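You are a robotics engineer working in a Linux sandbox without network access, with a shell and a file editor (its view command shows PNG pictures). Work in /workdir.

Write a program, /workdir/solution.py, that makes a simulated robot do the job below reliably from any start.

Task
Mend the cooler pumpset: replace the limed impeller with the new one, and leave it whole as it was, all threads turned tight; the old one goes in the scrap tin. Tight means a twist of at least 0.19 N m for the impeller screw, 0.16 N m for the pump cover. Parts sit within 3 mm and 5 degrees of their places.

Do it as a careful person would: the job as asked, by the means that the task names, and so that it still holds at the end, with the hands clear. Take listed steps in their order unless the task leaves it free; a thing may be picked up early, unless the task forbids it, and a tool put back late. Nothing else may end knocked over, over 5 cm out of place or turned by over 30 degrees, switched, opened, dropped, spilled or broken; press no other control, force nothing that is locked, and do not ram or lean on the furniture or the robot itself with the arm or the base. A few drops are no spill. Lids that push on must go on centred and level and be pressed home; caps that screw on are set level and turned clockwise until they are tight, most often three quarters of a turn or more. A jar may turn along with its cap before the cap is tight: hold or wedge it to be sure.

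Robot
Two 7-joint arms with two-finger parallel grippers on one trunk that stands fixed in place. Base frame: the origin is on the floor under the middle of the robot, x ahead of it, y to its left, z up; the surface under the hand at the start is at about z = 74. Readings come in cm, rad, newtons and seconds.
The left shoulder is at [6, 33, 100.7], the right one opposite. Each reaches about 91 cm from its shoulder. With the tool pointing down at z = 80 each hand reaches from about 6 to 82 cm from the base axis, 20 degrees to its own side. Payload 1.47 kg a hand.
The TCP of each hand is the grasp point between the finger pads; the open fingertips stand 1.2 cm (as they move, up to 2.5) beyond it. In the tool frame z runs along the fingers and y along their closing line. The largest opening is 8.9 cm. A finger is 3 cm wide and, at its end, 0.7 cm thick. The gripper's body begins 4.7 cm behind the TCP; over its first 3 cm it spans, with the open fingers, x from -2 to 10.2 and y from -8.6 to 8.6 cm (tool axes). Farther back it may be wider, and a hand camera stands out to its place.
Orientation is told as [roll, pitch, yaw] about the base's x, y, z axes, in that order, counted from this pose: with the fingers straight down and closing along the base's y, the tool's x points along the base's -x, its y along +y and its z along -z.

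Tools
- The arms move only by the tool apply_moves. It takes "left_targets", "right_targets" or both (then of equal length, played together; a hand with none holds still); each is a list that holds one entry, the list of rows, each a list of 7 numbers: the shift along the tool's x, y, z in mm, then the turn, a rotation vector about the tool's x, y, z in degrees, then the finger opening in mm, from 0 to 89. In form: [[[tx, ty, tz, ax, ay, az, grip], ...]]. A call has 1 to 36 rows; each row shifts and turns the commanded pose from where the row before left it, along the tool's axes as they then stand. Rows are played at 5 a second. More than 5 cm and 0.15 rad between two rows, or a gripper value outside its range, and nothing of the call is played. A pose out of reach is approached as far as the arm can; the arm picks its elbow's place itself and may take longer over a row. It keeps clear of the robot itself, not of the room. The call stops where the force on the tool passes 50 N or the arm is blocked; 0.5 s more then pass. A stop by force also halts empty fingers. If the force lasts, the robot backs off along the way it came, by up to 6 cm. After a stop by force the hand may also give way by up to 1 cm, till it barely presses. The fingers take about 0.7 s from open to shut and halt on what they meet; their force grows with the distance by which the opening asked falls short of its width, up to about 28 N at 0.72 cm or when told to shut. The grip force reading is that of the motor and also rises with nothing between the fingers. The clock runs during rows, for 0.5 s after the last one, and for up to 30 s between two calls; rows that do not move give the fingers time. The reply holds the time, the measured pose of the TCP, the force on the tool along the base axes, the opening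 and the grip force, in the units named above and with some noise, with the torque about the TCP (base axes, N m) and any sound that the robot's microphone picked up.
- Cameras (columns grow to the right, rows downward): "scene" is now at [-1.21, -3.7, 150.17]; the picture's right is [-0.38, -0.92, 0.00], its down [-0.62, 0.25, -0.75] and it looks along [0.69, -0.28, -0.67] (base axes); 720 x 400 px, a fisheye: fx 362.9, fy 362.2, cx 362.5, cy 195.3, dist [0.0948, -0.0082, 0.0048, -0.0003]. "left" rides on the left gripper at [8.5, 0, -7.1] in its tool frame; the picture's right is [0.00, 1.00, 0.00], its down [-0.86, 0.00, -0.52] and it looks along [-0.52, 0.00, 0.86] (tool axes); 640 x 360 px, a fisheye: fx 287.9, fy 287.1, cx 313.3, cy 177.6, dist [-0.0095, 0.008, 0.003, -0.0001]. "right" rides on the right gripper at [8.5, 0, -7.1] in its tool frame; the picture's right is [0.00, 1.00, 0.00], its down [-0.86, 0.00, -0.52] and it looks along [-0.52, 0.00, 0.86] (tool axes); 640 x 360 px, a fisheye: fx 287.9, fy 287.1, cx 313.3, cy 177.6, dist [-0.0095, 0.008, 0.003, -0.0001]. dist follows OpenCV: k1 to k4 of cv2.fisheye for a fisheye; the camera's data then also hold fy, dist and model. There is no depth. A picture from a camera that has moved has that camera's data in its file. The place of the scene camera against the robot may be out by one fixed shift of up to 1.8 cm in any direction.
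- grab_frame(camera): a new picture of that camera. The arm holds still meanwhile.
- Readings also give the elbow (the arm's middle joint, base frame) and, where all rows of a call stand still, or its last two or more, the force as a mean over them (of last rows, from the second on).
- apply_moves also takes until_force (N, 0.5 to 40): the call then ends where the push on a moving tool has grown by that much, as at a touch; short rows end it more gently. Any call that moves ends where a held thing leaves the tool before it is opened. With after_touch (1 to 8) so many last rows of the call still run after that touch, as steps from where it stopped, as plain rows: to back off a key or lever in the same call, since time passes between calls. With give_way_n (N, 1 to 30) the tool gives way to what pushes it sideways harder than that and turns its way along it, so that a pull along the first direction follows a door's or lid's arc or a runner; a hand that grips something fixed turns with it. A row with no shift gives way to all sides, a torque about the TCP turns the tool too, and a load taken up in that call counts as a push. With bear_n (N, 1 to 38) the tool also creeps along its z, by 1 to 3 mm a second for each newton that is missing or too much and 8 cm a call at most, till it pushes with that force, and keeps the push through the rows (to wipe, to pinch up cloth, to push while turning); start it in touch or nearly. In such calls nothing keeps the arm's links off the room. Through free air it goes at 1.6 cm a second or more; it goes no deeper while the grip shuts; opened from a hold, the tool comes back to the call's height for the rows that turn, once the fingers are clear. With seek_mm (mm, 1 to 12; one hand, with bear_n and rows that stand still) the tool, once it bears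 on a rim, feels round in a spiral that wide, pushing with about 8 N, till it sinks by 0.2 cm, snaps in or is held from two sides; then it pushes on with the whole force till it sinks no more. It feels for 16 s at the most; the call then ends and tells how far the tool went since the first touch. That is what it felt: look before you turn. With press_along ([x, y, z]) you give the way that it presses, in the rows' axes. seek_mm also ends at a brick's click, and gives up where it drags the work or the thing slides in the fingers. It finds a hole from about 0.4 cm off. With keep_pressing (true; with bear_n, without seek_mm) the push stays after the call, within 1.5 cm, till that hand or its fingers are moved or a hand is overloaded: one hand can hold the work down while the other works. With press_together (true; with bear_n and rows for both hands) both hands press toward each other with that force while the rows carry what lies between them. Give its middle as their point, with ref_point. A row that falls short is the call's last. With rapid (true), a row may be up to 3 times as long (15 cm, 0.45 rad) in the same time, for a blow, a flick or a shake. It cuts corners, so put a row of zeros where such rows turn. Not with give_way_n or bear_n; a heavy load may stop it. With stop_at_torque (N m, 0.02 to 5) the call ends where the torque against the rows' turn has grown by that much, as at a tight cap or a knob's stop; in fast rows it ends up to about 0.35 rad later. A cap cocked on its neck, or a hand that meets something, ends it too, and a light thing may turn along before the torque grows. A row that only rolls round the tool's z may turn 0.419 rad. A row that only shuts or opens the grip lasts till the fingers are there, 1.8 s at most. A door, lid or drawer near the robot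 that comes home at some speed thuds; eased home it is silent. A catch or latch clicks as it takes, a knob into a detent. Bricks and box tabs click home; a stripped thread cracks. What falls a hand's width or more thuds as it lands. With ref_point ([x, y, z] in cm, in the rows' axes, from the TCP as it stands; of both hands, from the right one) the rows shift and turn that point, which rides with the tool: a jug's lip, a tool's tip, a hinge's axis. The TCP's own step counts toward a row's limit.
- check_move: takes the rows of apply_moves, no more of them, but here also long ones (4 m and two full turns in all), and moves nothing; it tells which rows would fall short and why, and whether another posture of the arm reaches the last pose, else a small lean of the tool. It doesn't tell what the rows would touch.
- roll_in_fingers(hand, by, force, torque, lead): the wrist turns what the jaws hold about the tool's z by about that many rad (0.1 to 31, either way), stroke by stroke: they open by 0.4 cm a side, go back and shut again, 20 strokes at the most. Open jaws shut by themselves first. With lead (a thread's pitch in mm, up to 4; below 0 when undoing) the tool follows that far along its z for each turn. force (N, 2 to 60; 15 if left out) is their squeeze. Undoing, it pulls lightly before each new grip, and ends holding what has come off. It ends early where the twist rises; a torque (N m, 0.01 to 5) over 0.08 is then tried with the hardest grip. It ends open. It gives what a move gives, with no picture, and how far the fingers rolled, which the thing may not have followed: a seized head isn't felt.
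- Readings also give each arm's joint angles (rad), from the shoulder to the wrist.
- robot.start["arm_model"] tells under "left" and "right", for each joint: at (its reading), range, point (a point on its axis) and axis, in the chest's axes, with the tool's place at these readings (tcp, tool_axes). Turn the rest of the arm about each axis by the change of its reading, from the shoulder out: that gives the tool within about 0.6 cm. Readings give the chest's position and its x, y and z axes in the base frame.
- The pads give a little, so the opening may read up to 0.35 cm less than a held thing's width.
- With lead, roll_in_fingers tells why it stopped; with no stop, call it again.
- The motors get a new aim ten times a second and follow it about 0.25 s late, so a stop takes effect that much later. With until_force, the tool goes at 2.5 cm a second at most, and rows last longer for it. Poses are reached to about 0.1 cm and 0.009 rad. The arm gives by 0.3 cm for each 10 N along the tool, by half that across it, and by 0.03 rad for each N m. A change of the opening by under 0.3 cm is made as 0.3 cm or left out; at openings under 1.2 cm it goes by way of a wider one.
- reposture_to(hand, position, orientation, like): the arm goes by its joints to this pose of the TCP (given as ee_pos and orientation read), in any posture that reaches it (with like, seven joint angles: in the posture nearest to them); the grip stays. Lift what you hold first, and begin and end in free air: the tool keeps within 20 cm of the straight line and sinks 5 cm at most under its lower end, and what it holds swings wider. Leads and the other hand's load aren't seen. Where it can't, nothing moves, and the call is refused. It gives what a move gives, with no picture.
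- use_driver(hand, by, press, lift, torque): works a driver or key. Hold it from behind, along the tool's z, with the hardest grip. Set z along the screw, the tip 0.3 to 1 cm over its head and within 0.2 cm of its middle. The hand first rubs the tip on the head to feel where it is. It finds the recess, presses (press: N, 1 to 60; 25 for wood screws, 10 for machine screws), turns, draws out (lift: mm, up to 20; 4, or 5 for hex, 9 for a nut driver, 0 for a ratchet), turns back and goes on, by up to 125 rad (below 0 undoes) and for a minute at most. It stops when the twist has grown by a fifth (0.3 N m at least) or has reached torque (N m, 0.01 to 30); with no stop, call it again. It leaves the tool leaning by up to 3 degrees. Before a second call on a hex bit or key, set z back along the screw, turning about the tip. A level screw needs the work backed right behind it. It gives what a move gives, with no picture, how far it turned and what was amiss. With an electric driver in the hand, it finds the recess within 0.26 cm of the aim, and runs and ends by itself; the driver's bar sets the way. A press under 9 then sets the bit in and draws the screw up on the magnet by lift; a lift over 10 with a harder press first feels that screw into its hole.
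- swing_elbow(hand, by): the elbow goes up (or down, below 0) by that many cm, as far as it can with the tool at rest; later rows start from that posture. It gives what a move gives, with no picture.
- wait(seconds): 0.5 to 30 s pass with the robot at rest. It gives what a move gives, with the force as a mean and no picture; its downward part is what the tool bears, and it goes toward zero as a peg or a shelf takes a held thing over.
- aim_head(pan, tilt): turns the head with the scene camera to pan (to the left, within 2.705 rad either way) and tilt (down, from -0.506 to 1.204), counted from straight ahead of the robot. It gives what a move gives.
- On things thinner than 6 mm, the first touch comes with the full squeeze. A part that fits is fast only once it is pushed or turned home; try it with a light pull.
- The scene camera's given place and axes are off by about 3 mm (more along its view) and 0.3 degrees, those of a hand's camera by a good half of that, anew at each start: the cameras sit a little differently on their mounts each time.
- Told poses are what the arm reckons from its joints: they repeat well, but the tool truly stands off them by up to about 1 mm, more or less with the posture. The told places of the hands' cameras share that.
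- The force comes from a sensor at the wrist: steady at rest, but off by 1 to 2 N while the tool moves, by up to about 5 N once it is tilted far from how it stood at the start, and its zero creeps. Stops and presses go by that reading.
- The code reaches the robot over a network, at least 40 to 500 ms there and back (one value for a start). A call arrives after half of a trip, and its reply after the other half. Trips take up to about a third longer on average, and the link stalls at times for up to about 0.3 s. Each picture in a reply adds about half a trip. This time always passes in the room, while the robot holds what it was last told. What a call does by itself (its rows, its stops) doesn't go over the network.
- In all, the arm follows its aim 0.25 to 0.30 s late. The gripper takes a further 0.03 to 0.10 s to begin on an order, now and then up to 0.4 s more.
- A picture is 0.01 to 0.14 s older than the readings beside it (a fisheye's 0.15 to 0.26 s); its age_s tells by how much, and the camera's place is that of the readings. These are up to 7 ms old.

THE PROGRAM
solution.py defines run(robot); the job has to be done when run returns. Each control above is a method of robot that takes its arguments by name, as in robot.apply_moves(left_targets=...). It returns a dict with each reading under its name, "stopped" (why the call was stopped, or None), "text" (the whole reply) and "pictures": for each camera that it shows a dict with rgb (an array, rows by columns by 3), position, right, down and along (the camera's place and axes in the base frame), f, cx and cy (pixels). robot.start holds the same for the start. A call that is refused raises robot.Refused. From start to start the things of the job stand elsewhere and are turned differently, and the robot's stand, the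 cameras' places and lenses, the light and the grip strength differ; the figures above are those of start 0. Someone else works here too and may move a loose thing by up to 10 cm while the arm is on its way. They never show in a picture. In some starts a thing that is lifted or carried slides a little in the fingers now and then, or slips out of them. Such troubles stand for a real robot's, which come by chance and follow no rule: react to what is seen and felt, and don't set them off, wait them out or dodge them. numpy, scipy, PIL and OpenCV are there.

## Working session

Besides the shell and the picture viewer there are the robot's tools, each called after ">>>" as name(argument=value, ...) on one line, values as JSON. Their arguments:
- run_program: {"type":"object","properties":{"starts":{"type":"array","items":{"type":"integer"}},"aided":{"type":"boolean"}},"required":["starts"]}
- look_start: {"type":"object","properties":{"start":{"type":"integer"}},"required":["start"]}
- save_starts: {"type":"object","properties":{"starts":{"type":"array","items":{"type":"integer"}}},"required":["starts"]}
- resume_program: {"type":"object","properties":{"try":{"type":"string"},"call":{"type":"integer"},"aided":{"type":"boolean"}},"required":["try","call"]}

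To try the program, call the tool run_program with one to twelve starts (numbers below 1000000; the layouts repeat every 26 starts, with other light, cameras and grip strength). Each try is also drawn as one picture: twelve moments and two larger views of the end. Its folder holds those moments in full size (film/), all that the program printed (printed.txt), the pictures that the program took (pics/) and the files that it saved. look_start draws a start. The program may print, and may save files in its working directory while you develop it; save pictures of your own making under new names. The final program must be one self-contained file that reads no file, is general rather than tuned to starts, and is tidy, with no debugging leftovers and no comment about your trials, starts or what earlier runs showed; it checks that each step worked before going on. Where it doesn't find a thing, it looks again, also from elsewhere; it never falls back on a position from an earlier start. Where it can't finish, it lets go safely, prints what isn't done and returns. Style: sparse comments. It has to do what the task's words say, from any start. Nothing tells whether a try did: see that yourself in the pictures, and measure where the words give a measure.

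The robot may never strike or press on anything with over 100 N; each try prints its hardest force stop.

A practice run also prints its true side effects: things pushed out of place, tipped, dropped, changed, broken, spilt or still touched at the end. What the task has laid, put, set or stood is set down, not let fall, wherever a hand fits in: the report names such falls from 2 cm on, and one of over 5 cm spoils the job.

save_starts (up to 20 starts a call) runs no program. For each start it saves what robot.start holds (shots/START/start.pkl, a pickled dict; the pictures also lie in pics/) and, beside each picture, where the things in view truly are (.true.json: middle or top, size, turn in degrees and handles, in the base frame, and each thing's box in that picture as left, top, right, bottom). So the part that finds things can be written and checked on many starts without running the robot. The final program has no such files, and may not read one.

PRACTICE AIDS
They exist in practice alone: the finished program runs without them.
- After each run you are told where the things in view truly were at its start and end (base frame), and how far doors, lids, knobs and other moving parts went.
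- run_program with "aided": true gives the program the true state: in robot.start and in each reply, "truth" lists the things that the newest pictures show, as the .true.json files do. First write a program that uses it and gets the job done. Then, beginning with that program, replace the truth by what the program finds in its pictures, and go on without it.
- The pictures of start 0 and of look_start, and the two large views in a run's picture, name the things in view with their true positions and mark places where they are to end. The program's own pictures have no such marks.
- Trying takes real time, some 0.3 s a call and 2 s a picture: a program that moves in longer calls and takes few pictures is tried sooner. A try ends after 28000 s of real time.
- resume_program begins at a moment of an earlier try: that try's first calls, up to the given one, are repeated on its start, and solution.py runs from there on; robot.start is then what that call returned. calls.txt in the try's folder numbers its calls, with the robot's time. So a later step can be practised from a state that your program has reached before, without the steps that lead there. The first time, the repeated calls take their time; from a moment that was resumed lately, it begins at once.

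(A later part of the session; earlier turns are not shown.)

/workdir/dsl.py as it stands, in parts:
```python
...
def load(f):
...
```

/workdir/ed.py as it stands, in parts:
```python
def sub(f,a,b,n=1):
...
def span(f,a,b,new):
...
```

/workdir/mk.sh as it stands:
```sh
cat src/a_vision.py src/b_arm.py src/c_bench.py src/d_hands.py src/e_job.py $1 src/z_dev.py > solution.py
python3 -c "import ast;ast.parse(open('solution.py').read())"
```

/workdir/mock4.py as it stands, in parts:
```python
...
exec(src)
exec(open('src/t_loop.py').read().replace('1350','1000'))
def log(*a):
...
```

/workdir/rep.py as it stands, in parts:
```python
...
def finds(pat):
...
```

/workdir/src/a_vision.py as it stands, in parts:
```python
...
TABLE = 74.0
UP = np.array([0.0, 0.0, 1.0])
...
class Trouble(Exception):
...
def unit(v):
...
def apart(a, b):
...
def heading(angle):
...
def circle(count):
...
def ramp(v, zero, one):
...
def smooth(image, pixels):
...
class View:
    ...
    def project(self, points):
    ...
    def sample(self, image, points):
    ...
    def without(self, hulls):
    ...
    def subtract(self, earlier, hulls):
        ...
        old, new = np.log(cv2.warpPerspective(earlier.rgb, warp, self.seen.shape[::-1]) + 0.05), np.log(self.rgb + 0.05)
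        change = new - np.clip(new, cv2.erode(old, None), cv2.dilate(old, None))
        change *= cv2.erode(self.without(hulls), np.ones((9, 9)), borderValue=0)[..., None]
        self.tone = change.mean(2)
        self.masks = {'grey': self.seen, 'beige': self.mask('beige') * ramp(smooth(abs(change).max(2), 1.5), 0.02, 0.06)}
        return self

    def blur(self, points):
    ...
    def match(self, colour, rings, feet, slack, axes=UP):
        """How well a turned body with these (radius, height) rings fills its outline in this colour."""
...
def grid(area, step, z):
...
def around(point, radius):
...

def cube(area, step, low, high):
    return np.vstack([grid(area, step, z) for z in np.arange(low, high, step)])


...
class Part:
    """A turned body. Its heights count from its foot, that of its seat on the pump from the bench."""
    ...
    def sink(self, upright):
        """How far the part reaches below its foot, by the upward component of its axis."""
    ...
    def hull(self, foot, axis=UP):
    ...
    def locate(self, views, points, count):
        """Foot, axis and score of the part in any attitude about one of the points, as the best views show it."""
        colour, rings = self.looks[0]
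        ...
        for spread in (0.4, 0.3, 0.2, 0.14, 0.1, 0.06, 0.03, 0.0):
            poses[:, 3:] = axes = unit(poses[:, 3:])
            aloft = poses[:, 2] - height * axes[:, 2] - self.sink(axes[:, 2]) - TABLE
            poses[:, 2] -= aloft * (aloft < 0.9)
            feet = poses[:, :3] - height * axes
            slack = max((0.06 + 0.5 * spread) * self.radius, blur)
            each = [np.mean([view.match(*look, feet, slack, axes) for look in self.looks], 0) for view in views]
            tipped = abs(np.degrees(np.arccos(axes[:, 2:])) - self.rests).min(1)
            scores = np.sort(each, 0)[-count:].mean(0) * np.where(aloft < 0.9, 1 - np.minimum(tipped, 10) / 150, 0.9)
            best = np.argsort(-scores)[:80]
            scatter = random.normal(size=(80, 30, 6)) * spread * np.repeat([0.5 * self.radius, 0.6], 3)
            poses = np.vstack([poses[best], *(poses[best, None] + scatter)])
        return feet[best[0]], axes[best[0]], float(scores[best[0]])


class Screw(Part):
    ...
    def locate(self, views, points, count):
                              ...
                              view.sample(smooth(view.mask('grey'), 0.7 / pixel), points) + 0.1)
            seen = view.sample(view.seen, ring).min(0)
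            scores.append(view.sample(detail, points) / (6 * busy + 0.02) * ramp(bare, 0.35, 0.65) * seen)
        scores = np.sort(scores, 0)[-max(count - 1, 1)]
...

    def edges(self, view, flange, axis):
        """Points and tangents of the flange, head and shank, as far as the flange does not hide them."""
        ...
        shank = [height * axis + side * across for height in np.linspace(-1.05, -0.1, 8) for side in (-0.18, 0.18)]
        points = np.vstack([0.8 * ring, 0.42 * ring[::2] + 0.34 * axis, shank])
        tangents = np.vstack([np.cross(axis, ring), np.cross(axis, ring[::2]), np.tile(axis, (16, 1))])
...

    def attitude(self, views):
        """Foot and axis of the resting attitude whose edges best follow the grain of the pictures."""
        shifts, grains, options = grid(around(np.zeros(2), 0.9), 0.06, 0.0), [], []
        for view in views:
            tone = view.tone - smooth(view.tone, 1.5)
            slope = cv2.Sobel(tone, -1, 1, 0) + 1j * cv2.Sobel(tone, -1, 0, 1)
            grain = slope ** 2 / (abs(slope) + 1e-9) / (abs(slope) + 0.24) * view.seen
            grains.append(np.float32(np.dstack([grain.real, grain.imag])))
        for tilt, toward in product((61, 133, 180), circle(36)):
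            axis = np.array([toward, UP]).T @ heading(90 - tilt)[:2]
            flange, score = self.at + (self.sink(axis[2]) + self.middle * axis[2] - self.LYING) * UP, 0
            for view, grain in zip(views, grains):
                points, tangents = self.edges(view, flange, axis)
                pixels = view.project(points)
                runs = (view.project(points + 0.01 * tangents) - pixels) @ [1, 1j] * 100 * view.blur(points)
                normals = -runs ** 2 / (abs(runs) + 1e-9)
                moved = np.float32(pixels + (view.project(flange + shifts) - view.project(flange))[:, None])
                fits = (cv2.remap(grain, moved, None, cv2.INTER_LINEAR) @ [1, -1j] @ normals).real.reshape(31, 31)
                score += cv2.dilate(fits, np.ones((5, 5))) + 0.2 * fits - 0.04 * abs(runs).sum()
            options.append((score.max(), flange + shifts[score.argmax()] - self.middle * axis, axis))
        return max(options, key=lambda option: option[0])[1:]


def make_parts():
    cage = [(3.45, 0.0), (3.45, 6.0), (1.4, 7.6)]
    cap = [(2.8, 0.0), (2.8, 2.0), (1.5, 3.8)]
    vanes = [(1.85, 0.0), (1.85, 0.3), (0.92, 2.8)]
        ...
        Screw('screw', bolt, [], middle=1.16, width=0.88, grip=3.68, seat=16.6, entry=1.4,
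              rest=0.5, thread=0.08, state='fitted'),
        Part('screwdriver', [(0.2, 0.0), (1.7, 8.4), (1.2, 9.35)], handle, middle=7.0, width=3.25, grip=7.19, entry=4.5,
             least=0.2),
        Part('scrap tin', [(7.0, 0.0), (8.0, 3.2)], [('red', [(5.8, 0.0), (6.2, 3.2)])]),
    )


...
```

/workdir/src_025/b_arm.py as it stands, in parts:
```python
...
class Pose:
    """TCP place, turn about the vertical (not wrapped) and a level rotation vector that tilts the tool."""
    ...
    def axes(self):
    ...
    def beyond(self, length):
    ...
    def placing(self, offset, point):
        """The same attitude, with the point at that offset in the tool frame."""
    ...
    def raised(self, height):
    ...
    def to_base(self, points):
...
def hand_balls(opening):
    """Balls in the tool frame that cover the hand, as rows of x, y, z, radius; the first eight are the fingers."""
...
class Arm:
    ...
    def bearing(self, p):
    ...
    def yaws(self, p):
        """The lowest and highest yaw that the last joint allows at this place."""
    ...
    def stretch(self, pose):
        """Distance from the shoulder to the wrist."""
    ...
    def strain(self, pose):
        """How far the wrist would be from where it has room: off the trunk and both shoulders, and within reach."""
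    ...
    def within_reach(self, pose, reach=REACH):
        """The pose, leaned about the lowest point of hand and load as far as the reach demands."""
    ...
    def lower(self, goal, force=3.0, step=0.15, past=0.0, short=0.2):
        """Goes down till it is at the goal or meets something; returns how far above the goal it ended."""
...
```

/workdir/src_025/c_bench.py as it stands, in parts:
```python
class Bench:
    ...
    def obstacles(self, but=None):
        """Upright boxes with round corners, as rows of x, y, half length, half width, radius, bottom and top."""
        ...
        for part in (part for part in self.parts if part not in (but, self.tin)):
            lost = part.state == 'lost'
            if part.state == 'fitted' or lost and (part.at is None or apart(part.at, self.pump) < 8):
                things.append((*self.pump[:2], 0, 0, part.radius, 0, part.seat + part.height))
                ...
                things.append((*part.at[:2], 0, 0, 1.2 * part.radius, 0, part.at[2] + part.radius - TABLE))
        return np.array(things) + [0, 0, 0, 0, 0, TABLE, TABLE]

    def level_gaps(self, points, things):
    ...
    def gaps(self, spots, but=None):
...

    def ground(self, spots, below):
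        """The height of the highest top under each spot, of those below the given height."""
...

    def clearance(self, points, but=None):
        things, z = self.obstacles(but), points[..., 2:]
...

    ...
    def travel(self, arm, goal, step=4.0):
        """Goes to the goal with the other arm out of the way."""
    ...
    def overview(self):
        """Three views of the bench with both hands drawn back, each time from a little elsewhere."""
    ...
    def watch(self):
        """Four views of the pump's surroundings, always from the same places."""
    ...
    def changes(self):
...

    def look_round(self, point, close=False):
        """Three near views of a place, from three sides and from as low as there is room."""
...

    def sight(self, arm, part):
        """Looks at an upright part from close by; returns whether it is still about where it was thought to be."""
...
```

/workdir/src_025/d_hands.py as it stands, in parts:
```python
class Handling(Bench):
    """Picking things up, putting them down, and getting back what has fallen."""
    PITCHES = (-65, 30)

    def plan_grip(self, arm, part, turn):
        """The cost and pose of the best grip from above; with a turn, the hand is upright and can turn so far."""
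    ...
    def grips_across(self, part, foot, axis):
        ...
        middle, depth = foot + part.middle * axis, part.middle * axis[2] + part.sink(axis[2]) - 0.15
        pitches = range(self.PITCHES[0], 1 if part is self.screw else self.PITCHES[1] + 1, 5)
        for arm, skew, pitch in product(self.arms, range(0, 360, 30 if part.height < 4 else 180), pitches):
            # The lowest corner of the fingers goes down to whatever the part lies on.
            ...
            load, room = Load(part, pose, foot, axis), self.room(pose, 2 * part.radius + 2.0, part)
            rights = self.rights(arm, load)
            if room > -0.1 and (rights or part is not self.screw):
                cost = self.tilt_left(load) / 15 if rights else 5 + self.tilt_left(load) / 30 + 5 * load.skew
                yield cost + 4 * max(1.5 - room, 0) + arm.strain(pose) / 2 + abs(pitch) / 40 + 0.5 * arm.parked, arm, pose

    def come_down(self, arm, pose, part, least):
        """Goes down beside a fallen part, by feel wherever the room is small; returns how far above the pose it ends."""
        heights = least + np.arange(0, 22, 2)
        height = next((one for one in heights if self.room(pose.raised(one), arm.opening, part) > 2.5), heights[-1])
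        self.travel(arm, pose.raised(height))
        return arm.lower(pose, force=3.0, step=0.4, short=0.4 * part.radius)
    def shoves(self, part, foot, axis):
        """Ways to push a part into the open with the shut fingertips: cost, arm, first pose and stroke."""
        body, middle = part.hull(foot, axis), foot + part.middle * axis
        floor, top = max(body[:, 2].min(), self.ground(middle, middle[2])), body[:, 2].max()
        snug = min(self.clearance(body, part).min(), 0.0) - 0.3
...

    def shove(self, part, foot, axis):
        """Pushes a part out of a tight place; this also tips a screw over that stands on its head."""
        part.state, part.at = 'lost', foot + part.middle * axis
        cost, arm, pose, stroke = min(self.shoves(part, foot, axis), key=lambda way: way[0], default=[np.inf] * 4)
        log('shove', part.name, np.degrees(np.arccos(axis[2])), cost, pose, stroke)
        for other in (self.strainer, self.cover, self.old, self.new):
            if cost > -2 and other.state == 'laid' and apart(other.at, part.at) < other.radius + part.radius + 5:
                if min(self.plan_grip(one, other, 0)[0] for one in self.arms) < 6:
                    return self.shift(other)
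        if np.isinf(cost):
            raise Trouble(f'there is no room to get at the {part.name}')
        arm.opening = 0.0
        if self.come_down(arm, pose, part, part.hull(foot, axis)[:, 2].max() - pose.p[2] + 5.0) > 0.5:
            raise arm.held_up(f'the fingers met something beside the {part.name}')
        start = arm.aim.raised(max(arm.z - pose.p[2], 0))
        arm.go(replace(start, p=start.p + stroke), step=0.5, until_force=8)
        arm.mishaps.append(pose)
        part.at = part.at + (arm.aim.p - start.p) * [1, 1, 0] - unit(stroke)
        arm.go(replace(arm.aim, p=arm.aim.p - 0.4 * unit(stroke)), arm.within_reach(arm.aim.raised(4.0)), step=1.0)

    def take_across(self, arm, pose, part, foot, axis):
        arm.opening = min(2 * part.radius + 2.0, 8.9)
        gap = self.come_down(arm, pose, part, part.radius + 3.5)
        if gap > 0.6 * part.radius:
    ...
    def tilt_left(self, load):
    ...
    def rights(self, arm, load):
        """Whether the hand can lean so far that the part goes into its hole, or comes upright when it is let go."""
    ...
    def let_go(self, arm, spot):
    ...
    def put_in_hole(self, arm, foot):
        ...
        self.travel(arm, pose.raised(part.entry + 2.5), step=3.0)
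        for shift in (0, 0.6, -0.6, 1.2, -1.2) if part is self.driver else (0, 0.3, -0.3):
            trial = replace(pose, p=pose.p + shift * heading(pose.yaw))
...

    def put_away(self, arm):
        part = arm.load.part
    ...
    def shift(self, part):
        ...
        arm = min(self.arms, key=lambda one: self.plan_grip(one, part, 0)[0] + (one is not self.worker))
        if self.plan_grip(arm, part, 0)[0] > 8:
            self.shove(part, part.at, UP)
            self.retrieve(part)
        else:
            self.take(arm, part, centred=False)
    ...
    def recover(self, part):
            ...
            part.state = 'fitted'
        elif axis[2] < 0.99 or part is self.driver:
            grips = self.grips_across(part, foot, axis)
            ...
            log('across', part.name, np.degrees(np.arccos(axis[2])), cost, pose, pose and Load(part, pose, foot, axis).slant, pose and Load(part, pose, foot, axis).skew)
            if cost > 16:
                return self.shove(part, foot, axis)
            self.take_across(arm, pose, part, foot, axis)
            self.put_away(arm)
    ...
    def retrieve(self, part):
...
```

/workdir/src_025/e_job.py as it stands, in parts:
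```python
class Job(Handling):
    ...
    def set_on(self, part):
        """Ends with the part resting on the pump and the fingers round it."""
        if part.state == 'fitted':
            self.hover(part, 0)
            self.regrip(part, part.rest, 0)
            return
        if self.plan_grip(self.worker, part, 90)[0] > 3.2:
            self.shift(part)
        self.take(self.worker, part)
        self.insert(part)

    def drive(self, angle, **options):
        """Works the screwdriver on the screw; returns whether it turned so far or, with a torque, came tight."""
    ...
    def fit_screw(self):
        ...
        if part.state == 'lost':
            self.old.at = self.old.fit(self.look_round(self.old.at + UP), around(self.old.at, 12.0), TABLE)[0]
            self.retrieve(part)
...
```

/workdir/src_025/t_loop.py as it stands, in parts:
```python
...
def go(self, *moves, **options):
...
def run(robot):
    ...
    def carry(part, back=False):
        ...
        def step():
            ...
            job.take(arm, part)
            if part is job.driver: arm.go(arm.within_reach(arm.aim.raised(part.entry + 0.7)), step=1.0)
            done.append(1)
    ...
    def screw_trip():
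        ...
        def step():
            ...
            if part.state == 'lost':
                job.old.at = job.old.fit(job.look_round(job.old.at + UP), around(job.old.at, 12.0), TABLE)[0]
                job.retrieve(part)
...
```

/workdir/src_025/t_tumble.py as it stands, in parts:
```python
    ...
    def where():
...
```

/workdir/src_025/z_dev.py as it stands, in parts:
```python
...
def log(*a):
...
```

View /workdir/v/a.png

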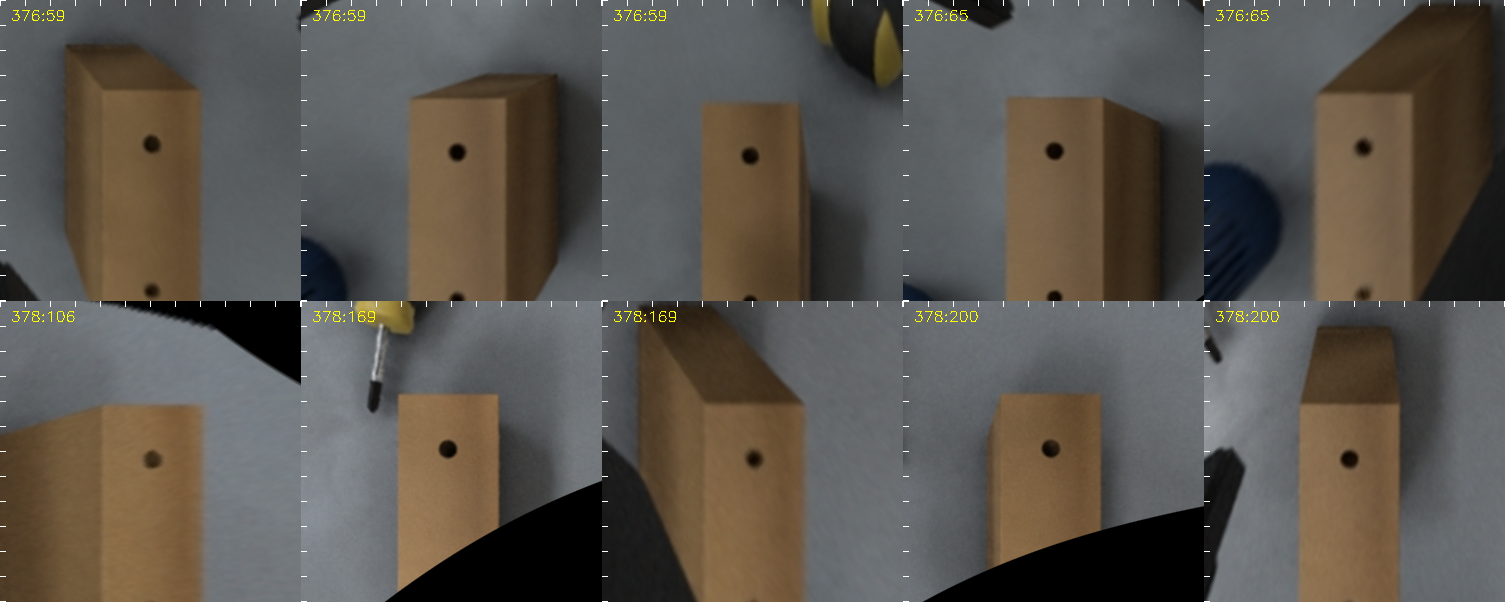

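```bash
cd /workdir; python3 - <<'E'
from ed import *
# ---- vision
span('a_vision.py',"        change = new - np.clip(new, cv2.erode","        self.masks = {'grey'",
'''        low, high, kept = cv2.erode(old, None), cv2.dilate(old, None), self.without(hulls)
        change = (new - np.clip(new, low, high)) * ramp(smooth(kept, 7), 0.7, 1.0)[..., None]
        self.tone = np.mean(change / (1 + 15 * smooth(high - low, 2.5)), 2)
''')
span('a_vision.py',"            poses[:, 3:] = axes = unit(poses[:, 3:])","            best = np.argsort(-scores)[:80]",
'''            axes = unit(poses[:, 3:])
            tilts = np.degrees(np.arccos(axes[:, 2]))
            rests = self.rests[abs(tilts[:, None] - self.rests).argmin(1)]
            aloft = poses[:, 2] - height * axes[:, 2] - self.sink(axes[:, 2]) - TABLE
            resting = (aloft < 0.9) & (abs(tilts - rests) < 12)
            tilts = np.radians(np.where(resting, rests, tilts))[:, None]
            poses[:, 3:] = axes = np.sin(tilts) * unit(axes * [1, 1, 0]) + np.cos(tilts) * UP
            poses[:, 2] = np.where(aloft < 0.9, TABLE + self.sink(axes[:, 2]) + height * axes[:, 2], poses[:, 2])
            feet = poses[:, :3] - height * axes
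            slack = max((0.06 + 0.5 * spread) * self.radius, blur)
            each = [np.mean([view.match(*look, feet, slack, axes) for look in self.looks], 0) for view in views]
            scores = np.sort(each, 0)[-count:].mean(0) * np.where(resting, 1.0, 0.85)
''')
span('a_vision.py',"            seen = view.sample(view.seen, ring).min(0)\n            scores.append","    def edges(",
'''            speck = view.sample(detail * view.seen, points) / (3 * busy + 0.02)
            scores.append(speck * ramp(bare, 0.35, 0.65))
        scores = np.sqrt(np.sort(scores, 0)[-2:].prod(0))
        return points[np.argmax(scores)] - self.middle * UP, UP, float(scores.max())

''')
sub('a_vision.py',"0.42 * ring[::2] + 0.34 * axis","0.38 * ring[::2] + 0.34 * axis")
span('a_vision.py',"    def attitude(self, views):","def make_parts",
'''    def attitude(self, views):
        """Foot, axis and score of the resting attitude whose edges best follow the grain of the pictures."""
        shifts, grains, options = grid(around(np.zeros(2), 1.8), 0.1, 0.0), [], []
        for view in views:
            tone = view.tone - smooth(view.tone, 1.5)
            slope = cv2.Sobel(tone, -1, 1, 0) + 1j * cv2.Sobel(tone, -1, 0, 1)
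            grain = slope ** 2 / (abs(slope) + 1e-9) / (abs(slope) + 0.24) * view.seen
            grains.append(np.float32(np.dstack([grain.real, grain.imag])))
        for (tilt, weight), toward in product([(0, 0.09), (61, 0.125), (133, 0.1), (180, 0.1)], circle(36)):
            axis = np.array([toward, UP]).T @ heading(90 - tilt)[:2]
            flange, score = self.at + (self.sink(axis[2]) + self.middle * axis[2] - self.LYING) * UP, 0
            for view, grain in zip(views, grains):
                points, tangents = self.edges(view, flange, axis)
                pixels = view.project(points)
                runs = (view.project(points + 0.01 * tangents) - pixels) @ [1, 1j] * 100 * view.blur(points)
                normals = -runs ** 2 / (abs(runs) + 1e-9)
                moved = np.float32(pixels + (view.project(flange + shifts) - view.project(flange))[:, None])
                fits = (cv2.remap(grain, moved, None, cv2.INTER_LINEAR) @ [1, -1j] @ normals).real.reshape(37, 37)
                score += weight * (cv2.dilate(fits, None) + 0.2 * fits - 0.1 * abs(runs).sum())
            # Once it leans on its head it rocks onto it at a touch.
            axis = unit(axis - 3 * UP * (tilt > 90))
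            options.append((flange + shifts[score.argmax()] - self.middle * axis, axis, float(score.max())))
        return max(options, key=lambda option: option[2])


''')
sub('a_vision.py',"""Part('screwdriver', [(0.2, 0.0), (1.7, 8.4), (1.2, 9.35)], handle, middle=7.0, width=3.25, grip=7.19, entry=4.5,
             least=0.2),""","""Part('screwdriver', [(0.2, 0.0), (1.85, 9.35)], handle, middle=7.0, width=3.25, grip=7.19, entry=4.5,
             least=0.2),""")
sub('a_vision.py',"rest=0.5, thread=0.08, state='fitted')","rest=0.5, thread=0.08, least=0.6, state='fitted')")
# ---- bench
span('c_bench.py',"            lost = part.state == 'lost'\n","        return np.array(things)",
'''            if part.state == 'fitted':
                things.append((*self.pump[:2], 0, 0, part.radius, 0, part.seat + part.height))
            elif part.state == 'laid':
                things.append((*part.at[:2], 0, 0, part.radius, 0, part.at[2] + part.height - TABLE))
            elif part.state == 'lost':
                if part.at is None or apart(part.at, self.pump) < 8:
                    things.append((*self.pump[:2], 0, 0, part.radius, 0, 18.0 + part.height))
                if part.at is not None:
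                    things.append((*part.at[:2], 0, 0, 1.2 * part.radius, 0, part.at[2] + part.radius - TABLE))
''')
span('c_bench.py',"    def ground(self","    def clearance",
'''    def ground(self, spots, below, but):
        """The height of the highest top under each spot, of those below the given height."""
        things = self.obstacles(but)
        return np.where((self.level_gaps(spots, things) < 0) & (things[:, 6] < below), things[:, 6], TABLE).max(-1)

''')
span('c_bench.py',"    def look_round(self","    def sight(self",
'''    def viewpoints(self, arm, part, close):
        """Poses that put the part in the middle of the hand's picture: cost, line of sight and pose."""
        camera, ray = np.array([8.5, 0, -7.1]), np.array([-0.42, 0, 0.91] if close else [-0.57, 0, 0.82])
        first, outward = arm.yaws(part.at)[0] - 10, heading(arm.bearing(part.at) - 90)
        for spin, distance, lean in product(range(0, 280, 20), range(12 if close else 21, 42, 3), (0, 15, 30, 45)):
            pose = Pose(part.at, first + spin, lean * outward).placing(camera + distance * ray, part.at)
            low, high = arm.yaws(pose.p)
            if low - 15 < pose.yaw < high - 45 and arm.stretch(pose) <= arm.REACH:
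                sight = pose.axes @ ray
                hidden = self.clearance(part.at - np.outer(np.arange(2, distance), sight), part).min() < 0.3
                fingers = pose.to_base(hand_balls(arm.opening)[:8, :3])[:, 2].min() - TABLE + 0.2
                room = min(self.room(pose, arm.opening, self.screw), fingers)
                yield distance + lean / 8 + 20 * hidden + 15 * max(2.5 - room, 0) + 2 * arm.strain(pose), sight, pose

    def look_round(self, part, close=False):
        """Three near views of the place where a part is thought to be, from different sides."""
        arm = min(self.arms, key=lambda one: abs(apart(one.shoulder, part.at) - 55) + 8 * one.parked
                  - one.side * part.at[1] / 2)
        arm.opening = 1.2 if close else 8.9
        options, poses = list(self.viewpoints(arm, part, close)), []
        for _ in range(3 * bool(options)):
            _, taken, pose = min(options, key=lambda option: option[0])
            options = [(cost + 40 * max(0.7 - np.linalg.norm(sight - taken), 0), sight, other)
                       for cost, sight, other in options]
            poses.append(pose)
        if not poses:
            raise Trouble(f'the {part.name} is too far off')
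        views = []
        for pose in sorted(poses, key=lambda one: one.yaw, reverse=bool(arm.aim.yaw > arm.yaws(part.at)[0] + 120)):
            self.travel(arm, pose)
            views.append(arm.view())
        return views

    def hiding_places(self, part):
        area, step = ((25.0, 86.0), (-60.0, 60.0)), 0.35 * part.radius
        if part is self.screw:
            points = grid(area, step, TABLE)
            points[:, 2] = self.ground(points, TABLE + 2, part) + part.LYING
            points = points[sum(np.linalg.norm(points - at, axis=1) < 1.5 for at in self.finds) + 0 * points[:, 0] < 3]
            points = points[self.clearance(points, part) > -0.3]
        else:
            points = np.vstack([cube(area, step, TABLE, TABLE + 4 + part.radius),
                                cube(around(self.pump, 7), step, TABLE + 5, TABLE + 20 + part.height),
                                cube(around(self.holster, 4), step, TABLE + 5, TABLE + 11)])
        return points[np.hypot(points[:, 0] - 6, abs(points[:, 1]) - 33) < 84]

    def looks(self, part):
        """Ever wider views in which to seek a part: the views, how many should show it, and the circle they cover."""
        last, faint = part.at, part in (self.old, self.screw) and bool(self.records)
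        compare_first = faint and (last is None or self.gaps(last, part) < 10)
        if compare_first:
            yield self.changes(), 2, self.pump, 40
        if last is not None:
            part.at = np.append(last[:2], max(last[2], self.ground(last, np.inf, part)))
            yield self.look_round(part), 3, last, 16
        if not compare_first:
            yield self.changes() if faint else self.watch(), 2, self.pump, 40
        for _ in range(3):
            views = self.overview()
            yield views, 2, self.pump, 80
            yield views[:1], 1, self.pump, 80

    def find(self, part):
        """Foot and axis of a lost part. Each likely place is checked from close by."""
        points = self.hiding_places(part)
        for views, count, centre, radius in self.looks(part):
            for _ in range(3):
                foot, axis, score = part.locate(views, points[within(points, centre, radius)], count)
                log('find', part.name, 'changes' if radius == 40 else None if radius == 80 else centre, foot, axis, score)
                if score < part.least * (0.6 if radius > 40 else 1.0):
                    break
                part.at = lead = foot + part.middle * axis
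                if part is self.screw:
                    self.finds.append(lead)
                    foot, axis, score = part.attitude(self.look_round(part, close=True))
                elif part is not self.old or radius != 40 or self.gaps(lead, part) > 4:
                    foot, axis, score = part.locate(self.look_round(part), points[within(points, lead, 8)], 3)
                log('check', part.name, lead, foot, axis, score)
                if score >= part.least:
                    part.at = foot + part.middle * axis
                    return foot, axis
                points = points[np.linalg.norm(points - lead, axis=1) > 1.5 + part.radius]
        self.finds, part.at = [], None
        raise Trouble(f'the {part.name} is not to be found')

''')
sub('a_vision.py',"def cube(area","""def within(points, centre, radius):
    return np.linalg.norm((points - centre)[:, :2], axis=1) < radius


def cube(area""")
# ---- hands
sub('d_hands.py',"PITCHES = (-65, 30)","PITCHES = (-70, 35)")
sub('d_hands.py',"""        pitches = range(self.PITCHES[0], 1 if part is self.screw else self.PITCHES[1] + 1, 5)
""","""        pitches = range(self.PITCHES[0], 31, 5)
        if part is self.screw:
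            pitches, depth = range(self.PITCHES[0], 1, 5), min(depth, 0.55)
""")
span('d_hands.py',"            rights = self.rights(arm, load)\n","    def come_down",
'''            cost = self.tilt_left(load) / 15
            if not self.rights(arm, load):
                # A screw that is laid down with its head too low falls back onto it.
                cost = 5 + cost / 2 + 5 * load.skew + 4 * (part is self.screw and self.tilt_left(load) > 78)
            if room > -0.1:
                yield cost + 4 * max(1.5 - room, 0) + arm.strain(pose) / 2 + abs(pitch) / 40 + 0.5 * arm.parked, arm, pose

''')
sub('d_hands.py',"self.ground(middle, middle[2]))","self.ground(middle, middle[2], part))")
span('d_hands.py',"    def shove(self","    def take_across",
'''    def shove(self, part, foot, axis):
        """Pushes a part out of a tight place, or moves a neighbour away; returns whether there was a way to."""
        part.state, part.at = 'lost', foot + part.middle * axis
        cost, arm, pose, stroke = min(self.shoves(part, foot, axis), key=lambda way: way[0], default=[np.inf] * 4)
        log('shove', part.name, np.degrees(np.arccos(axis[2])), cost, pose, stroke)
        for other in (self.strainer, self.cover, self.old, self.new):
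            if cost > -2 and other.state == 'laid' and apart(other.at, part.at) < other.radius + part.radius + 5:
                if min(self.plan_grip(one, other, 0)[0] for one in self.arms) < 6:
                    self.shift(other)
                    return True
        if np.isinf(cost):
            return False
        arm.opening = 0.0
        if self.come_down(arm, pose, part, part.hull(foot, axis)[:, 2].max() - pose.p[2] + 5.0) < 0.5:
            start = arm.aim.raised(max(arm.z - pose.p[2], 0))
            arm.go(replace(start, p=start.p + stroke), step=0.5, until_force=8)
            part.at = part.at + (arm.aim.p - start.p) * [1, 1, 0] - unit(stroke)
        arm.mishaps.append(pose)
        clear = replace(arm.aim, p=arm.aim.p - 0.4 * unit(stroke))
        arm.go(clear, arm.within_reach(replace(clear, p=clear.beyond(-7.0))), step=1.0)
        return True

''')
span('d_hands.py',"        for shift in (0, 0.6, -0.6","    def put_away",
'''        for ring in range(4 if part is self.driver else 2):
            for shift in 0.1 * ring * (part.entry / 2 + 2) * circle(max(6 * ring, 1)):
                trial = replace(pose, p=pose.p + shift)
                if ring:
                    arm.go(arm.aim.raised(0.5), trial.raised(arm.aim.p[2] + 0.5 - pose.p[2]))
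                gap = arm.lower(trial, force=2.5, step=0.12, short=0.3 * part.entry)
                log('hole', part.name, shift, gap)
                if gap < 0.7 * part.entry:
                    arm.lower(trial, force=1.3 * part.entry, step=0.15, past=0.6, short=0.3 * part.entry)
                    self.let_go(arm, foot)
                    if part is self.screw:
                        part.state, part.at = 'riding', foot
                    return True
        return False

''')
sub('d_hands.py',"""        if self.plan_grip(arm, part, 0)[0] > 8:
            self.shove(part, part.at, UP)
            self.retrieve(part)
        else:""","""        if self.plan_grip(arm, part, 0)[0] > 8 and self.shove(part, part.at, UP):
            self.retrieve(part)
        else:
            part.state = 'laid'""")
sub('d_hands.py',"elif axis[2] < 0.99 or part is self.driver:","elif axis[2] < 0.99 or part in (self.driver, self.screw):")
sub('d_hands.py',"""            if cost > 16:
                return self.shove(part, foot, axis)
""","""            if cost > 17 and self.shove(part, foot, axis):
                return
            if pose is None:
                raise Trouble(f'there is no room to get at the {part.name}')
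""")
sub('e_job.py',"self.look_round(self.old.at + UP)","self.look_round(self.old)")
sub('t_loop.py',"job.look_round(job.old.at + UP)","job.look_round(job.old)")
sub('t_loop.py',"            if part is job.driver: arm.go(","            if part is job.driver: job.holster = arm.aim.beyond(part.grip); arm.go(")
E
sh mk.sh; grep -n "ground(" src/*.py; grep -n "look_round" src/*.py mock*.py
```

```text
src/c_bench.py:51:    def ground(self, spots, below, but):
src/c_bench.py:221:            points[:, 2] = self.ground(points, TABLE + 2, part) + part.LYING
src/c_bench.py:237:            part.at = np.append(last[:2], max(last[2], self.ground(last, np.inf, part)))
src/d_hands.py:104:        floor, top = max(body[:, 2].min(), self.ground(middle, middle[2], part)), body[:, 2].max()
src/c_bench.py:198:    def look_round(self, part, close=False):
src/c_bench.py:238:            yield self.look_round(part), 3, last, 16
src/c_bench.py:258:                    foot, axis, score = part.attitude(self.look_round(part, close=True))
src/c_bench.py:260:                    foot, axis, score = part.locate(self.look_round(part), points[within(points, lead, 8)], 3)
src/e_job.py:248:            self.old.at = self.old.fit(self.look_round(self.old), around(self.old.at, 12.0), TABLE)[0]
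src/t_loop.py:62:                job.old.at = job.old.fit(job.look_round(job.old), around(job.old.at, 12.0), TABLE)[0]
src/t_tumble.py:56:                job.look_round(where(), h)
mock2.py:24:            job.look_round(part.at,close=part is job.screw); t1=time.time()-t0
```

```bash
cd /workdir; ls; wc -l src/*; cat mk.sh
```

```text
a.txt
b.txt
c_.py
colstat.py
dbg.py
drv.py
ds.pkl
ds.py
dsl.py
ed.py
ev.py
geo.py
joint.py
lg.py
lib0.py
main1.py
mk.sh
mock.py
mock2.py
mock3.py
mock4.py
mont.py
ovl.py
ovl2.py
par.sh
pics
rep.py
rep2.py
rep3.py
runs
scr.py
shots
slides.py
solution.py
src
src_019
src_020
src_021
src_022
src_023
src_025
start0
summ.py
sv.py
sv2.py
sv3.py
sv4.py
sv5.py
sv6.py
t1.py
t2.py
t3.py
t4.py
t5.py
t6.py
tv.py
tv2.py
tv3.py
tv4.py
v
  323 src/a_vision.py
  244 src/b_arm.py
  282 src/c_bench.py
  305 src/d_hands.py
  352 src/e_job.py
   26 src/t_drops.py
   20 src/t_geo.py
   89 src/t_loop.py
   84 src/t_tumble.py
   53 src/z_dev.py
 1778 total
cat src/a_vision.py src/b_arm.py src/c_bench.py src/d_hands.py src/e_job.py $1 src/z_dev.py > solution.py
python3 -c "import ast;ast.parse(open('solution.py').read())"
```

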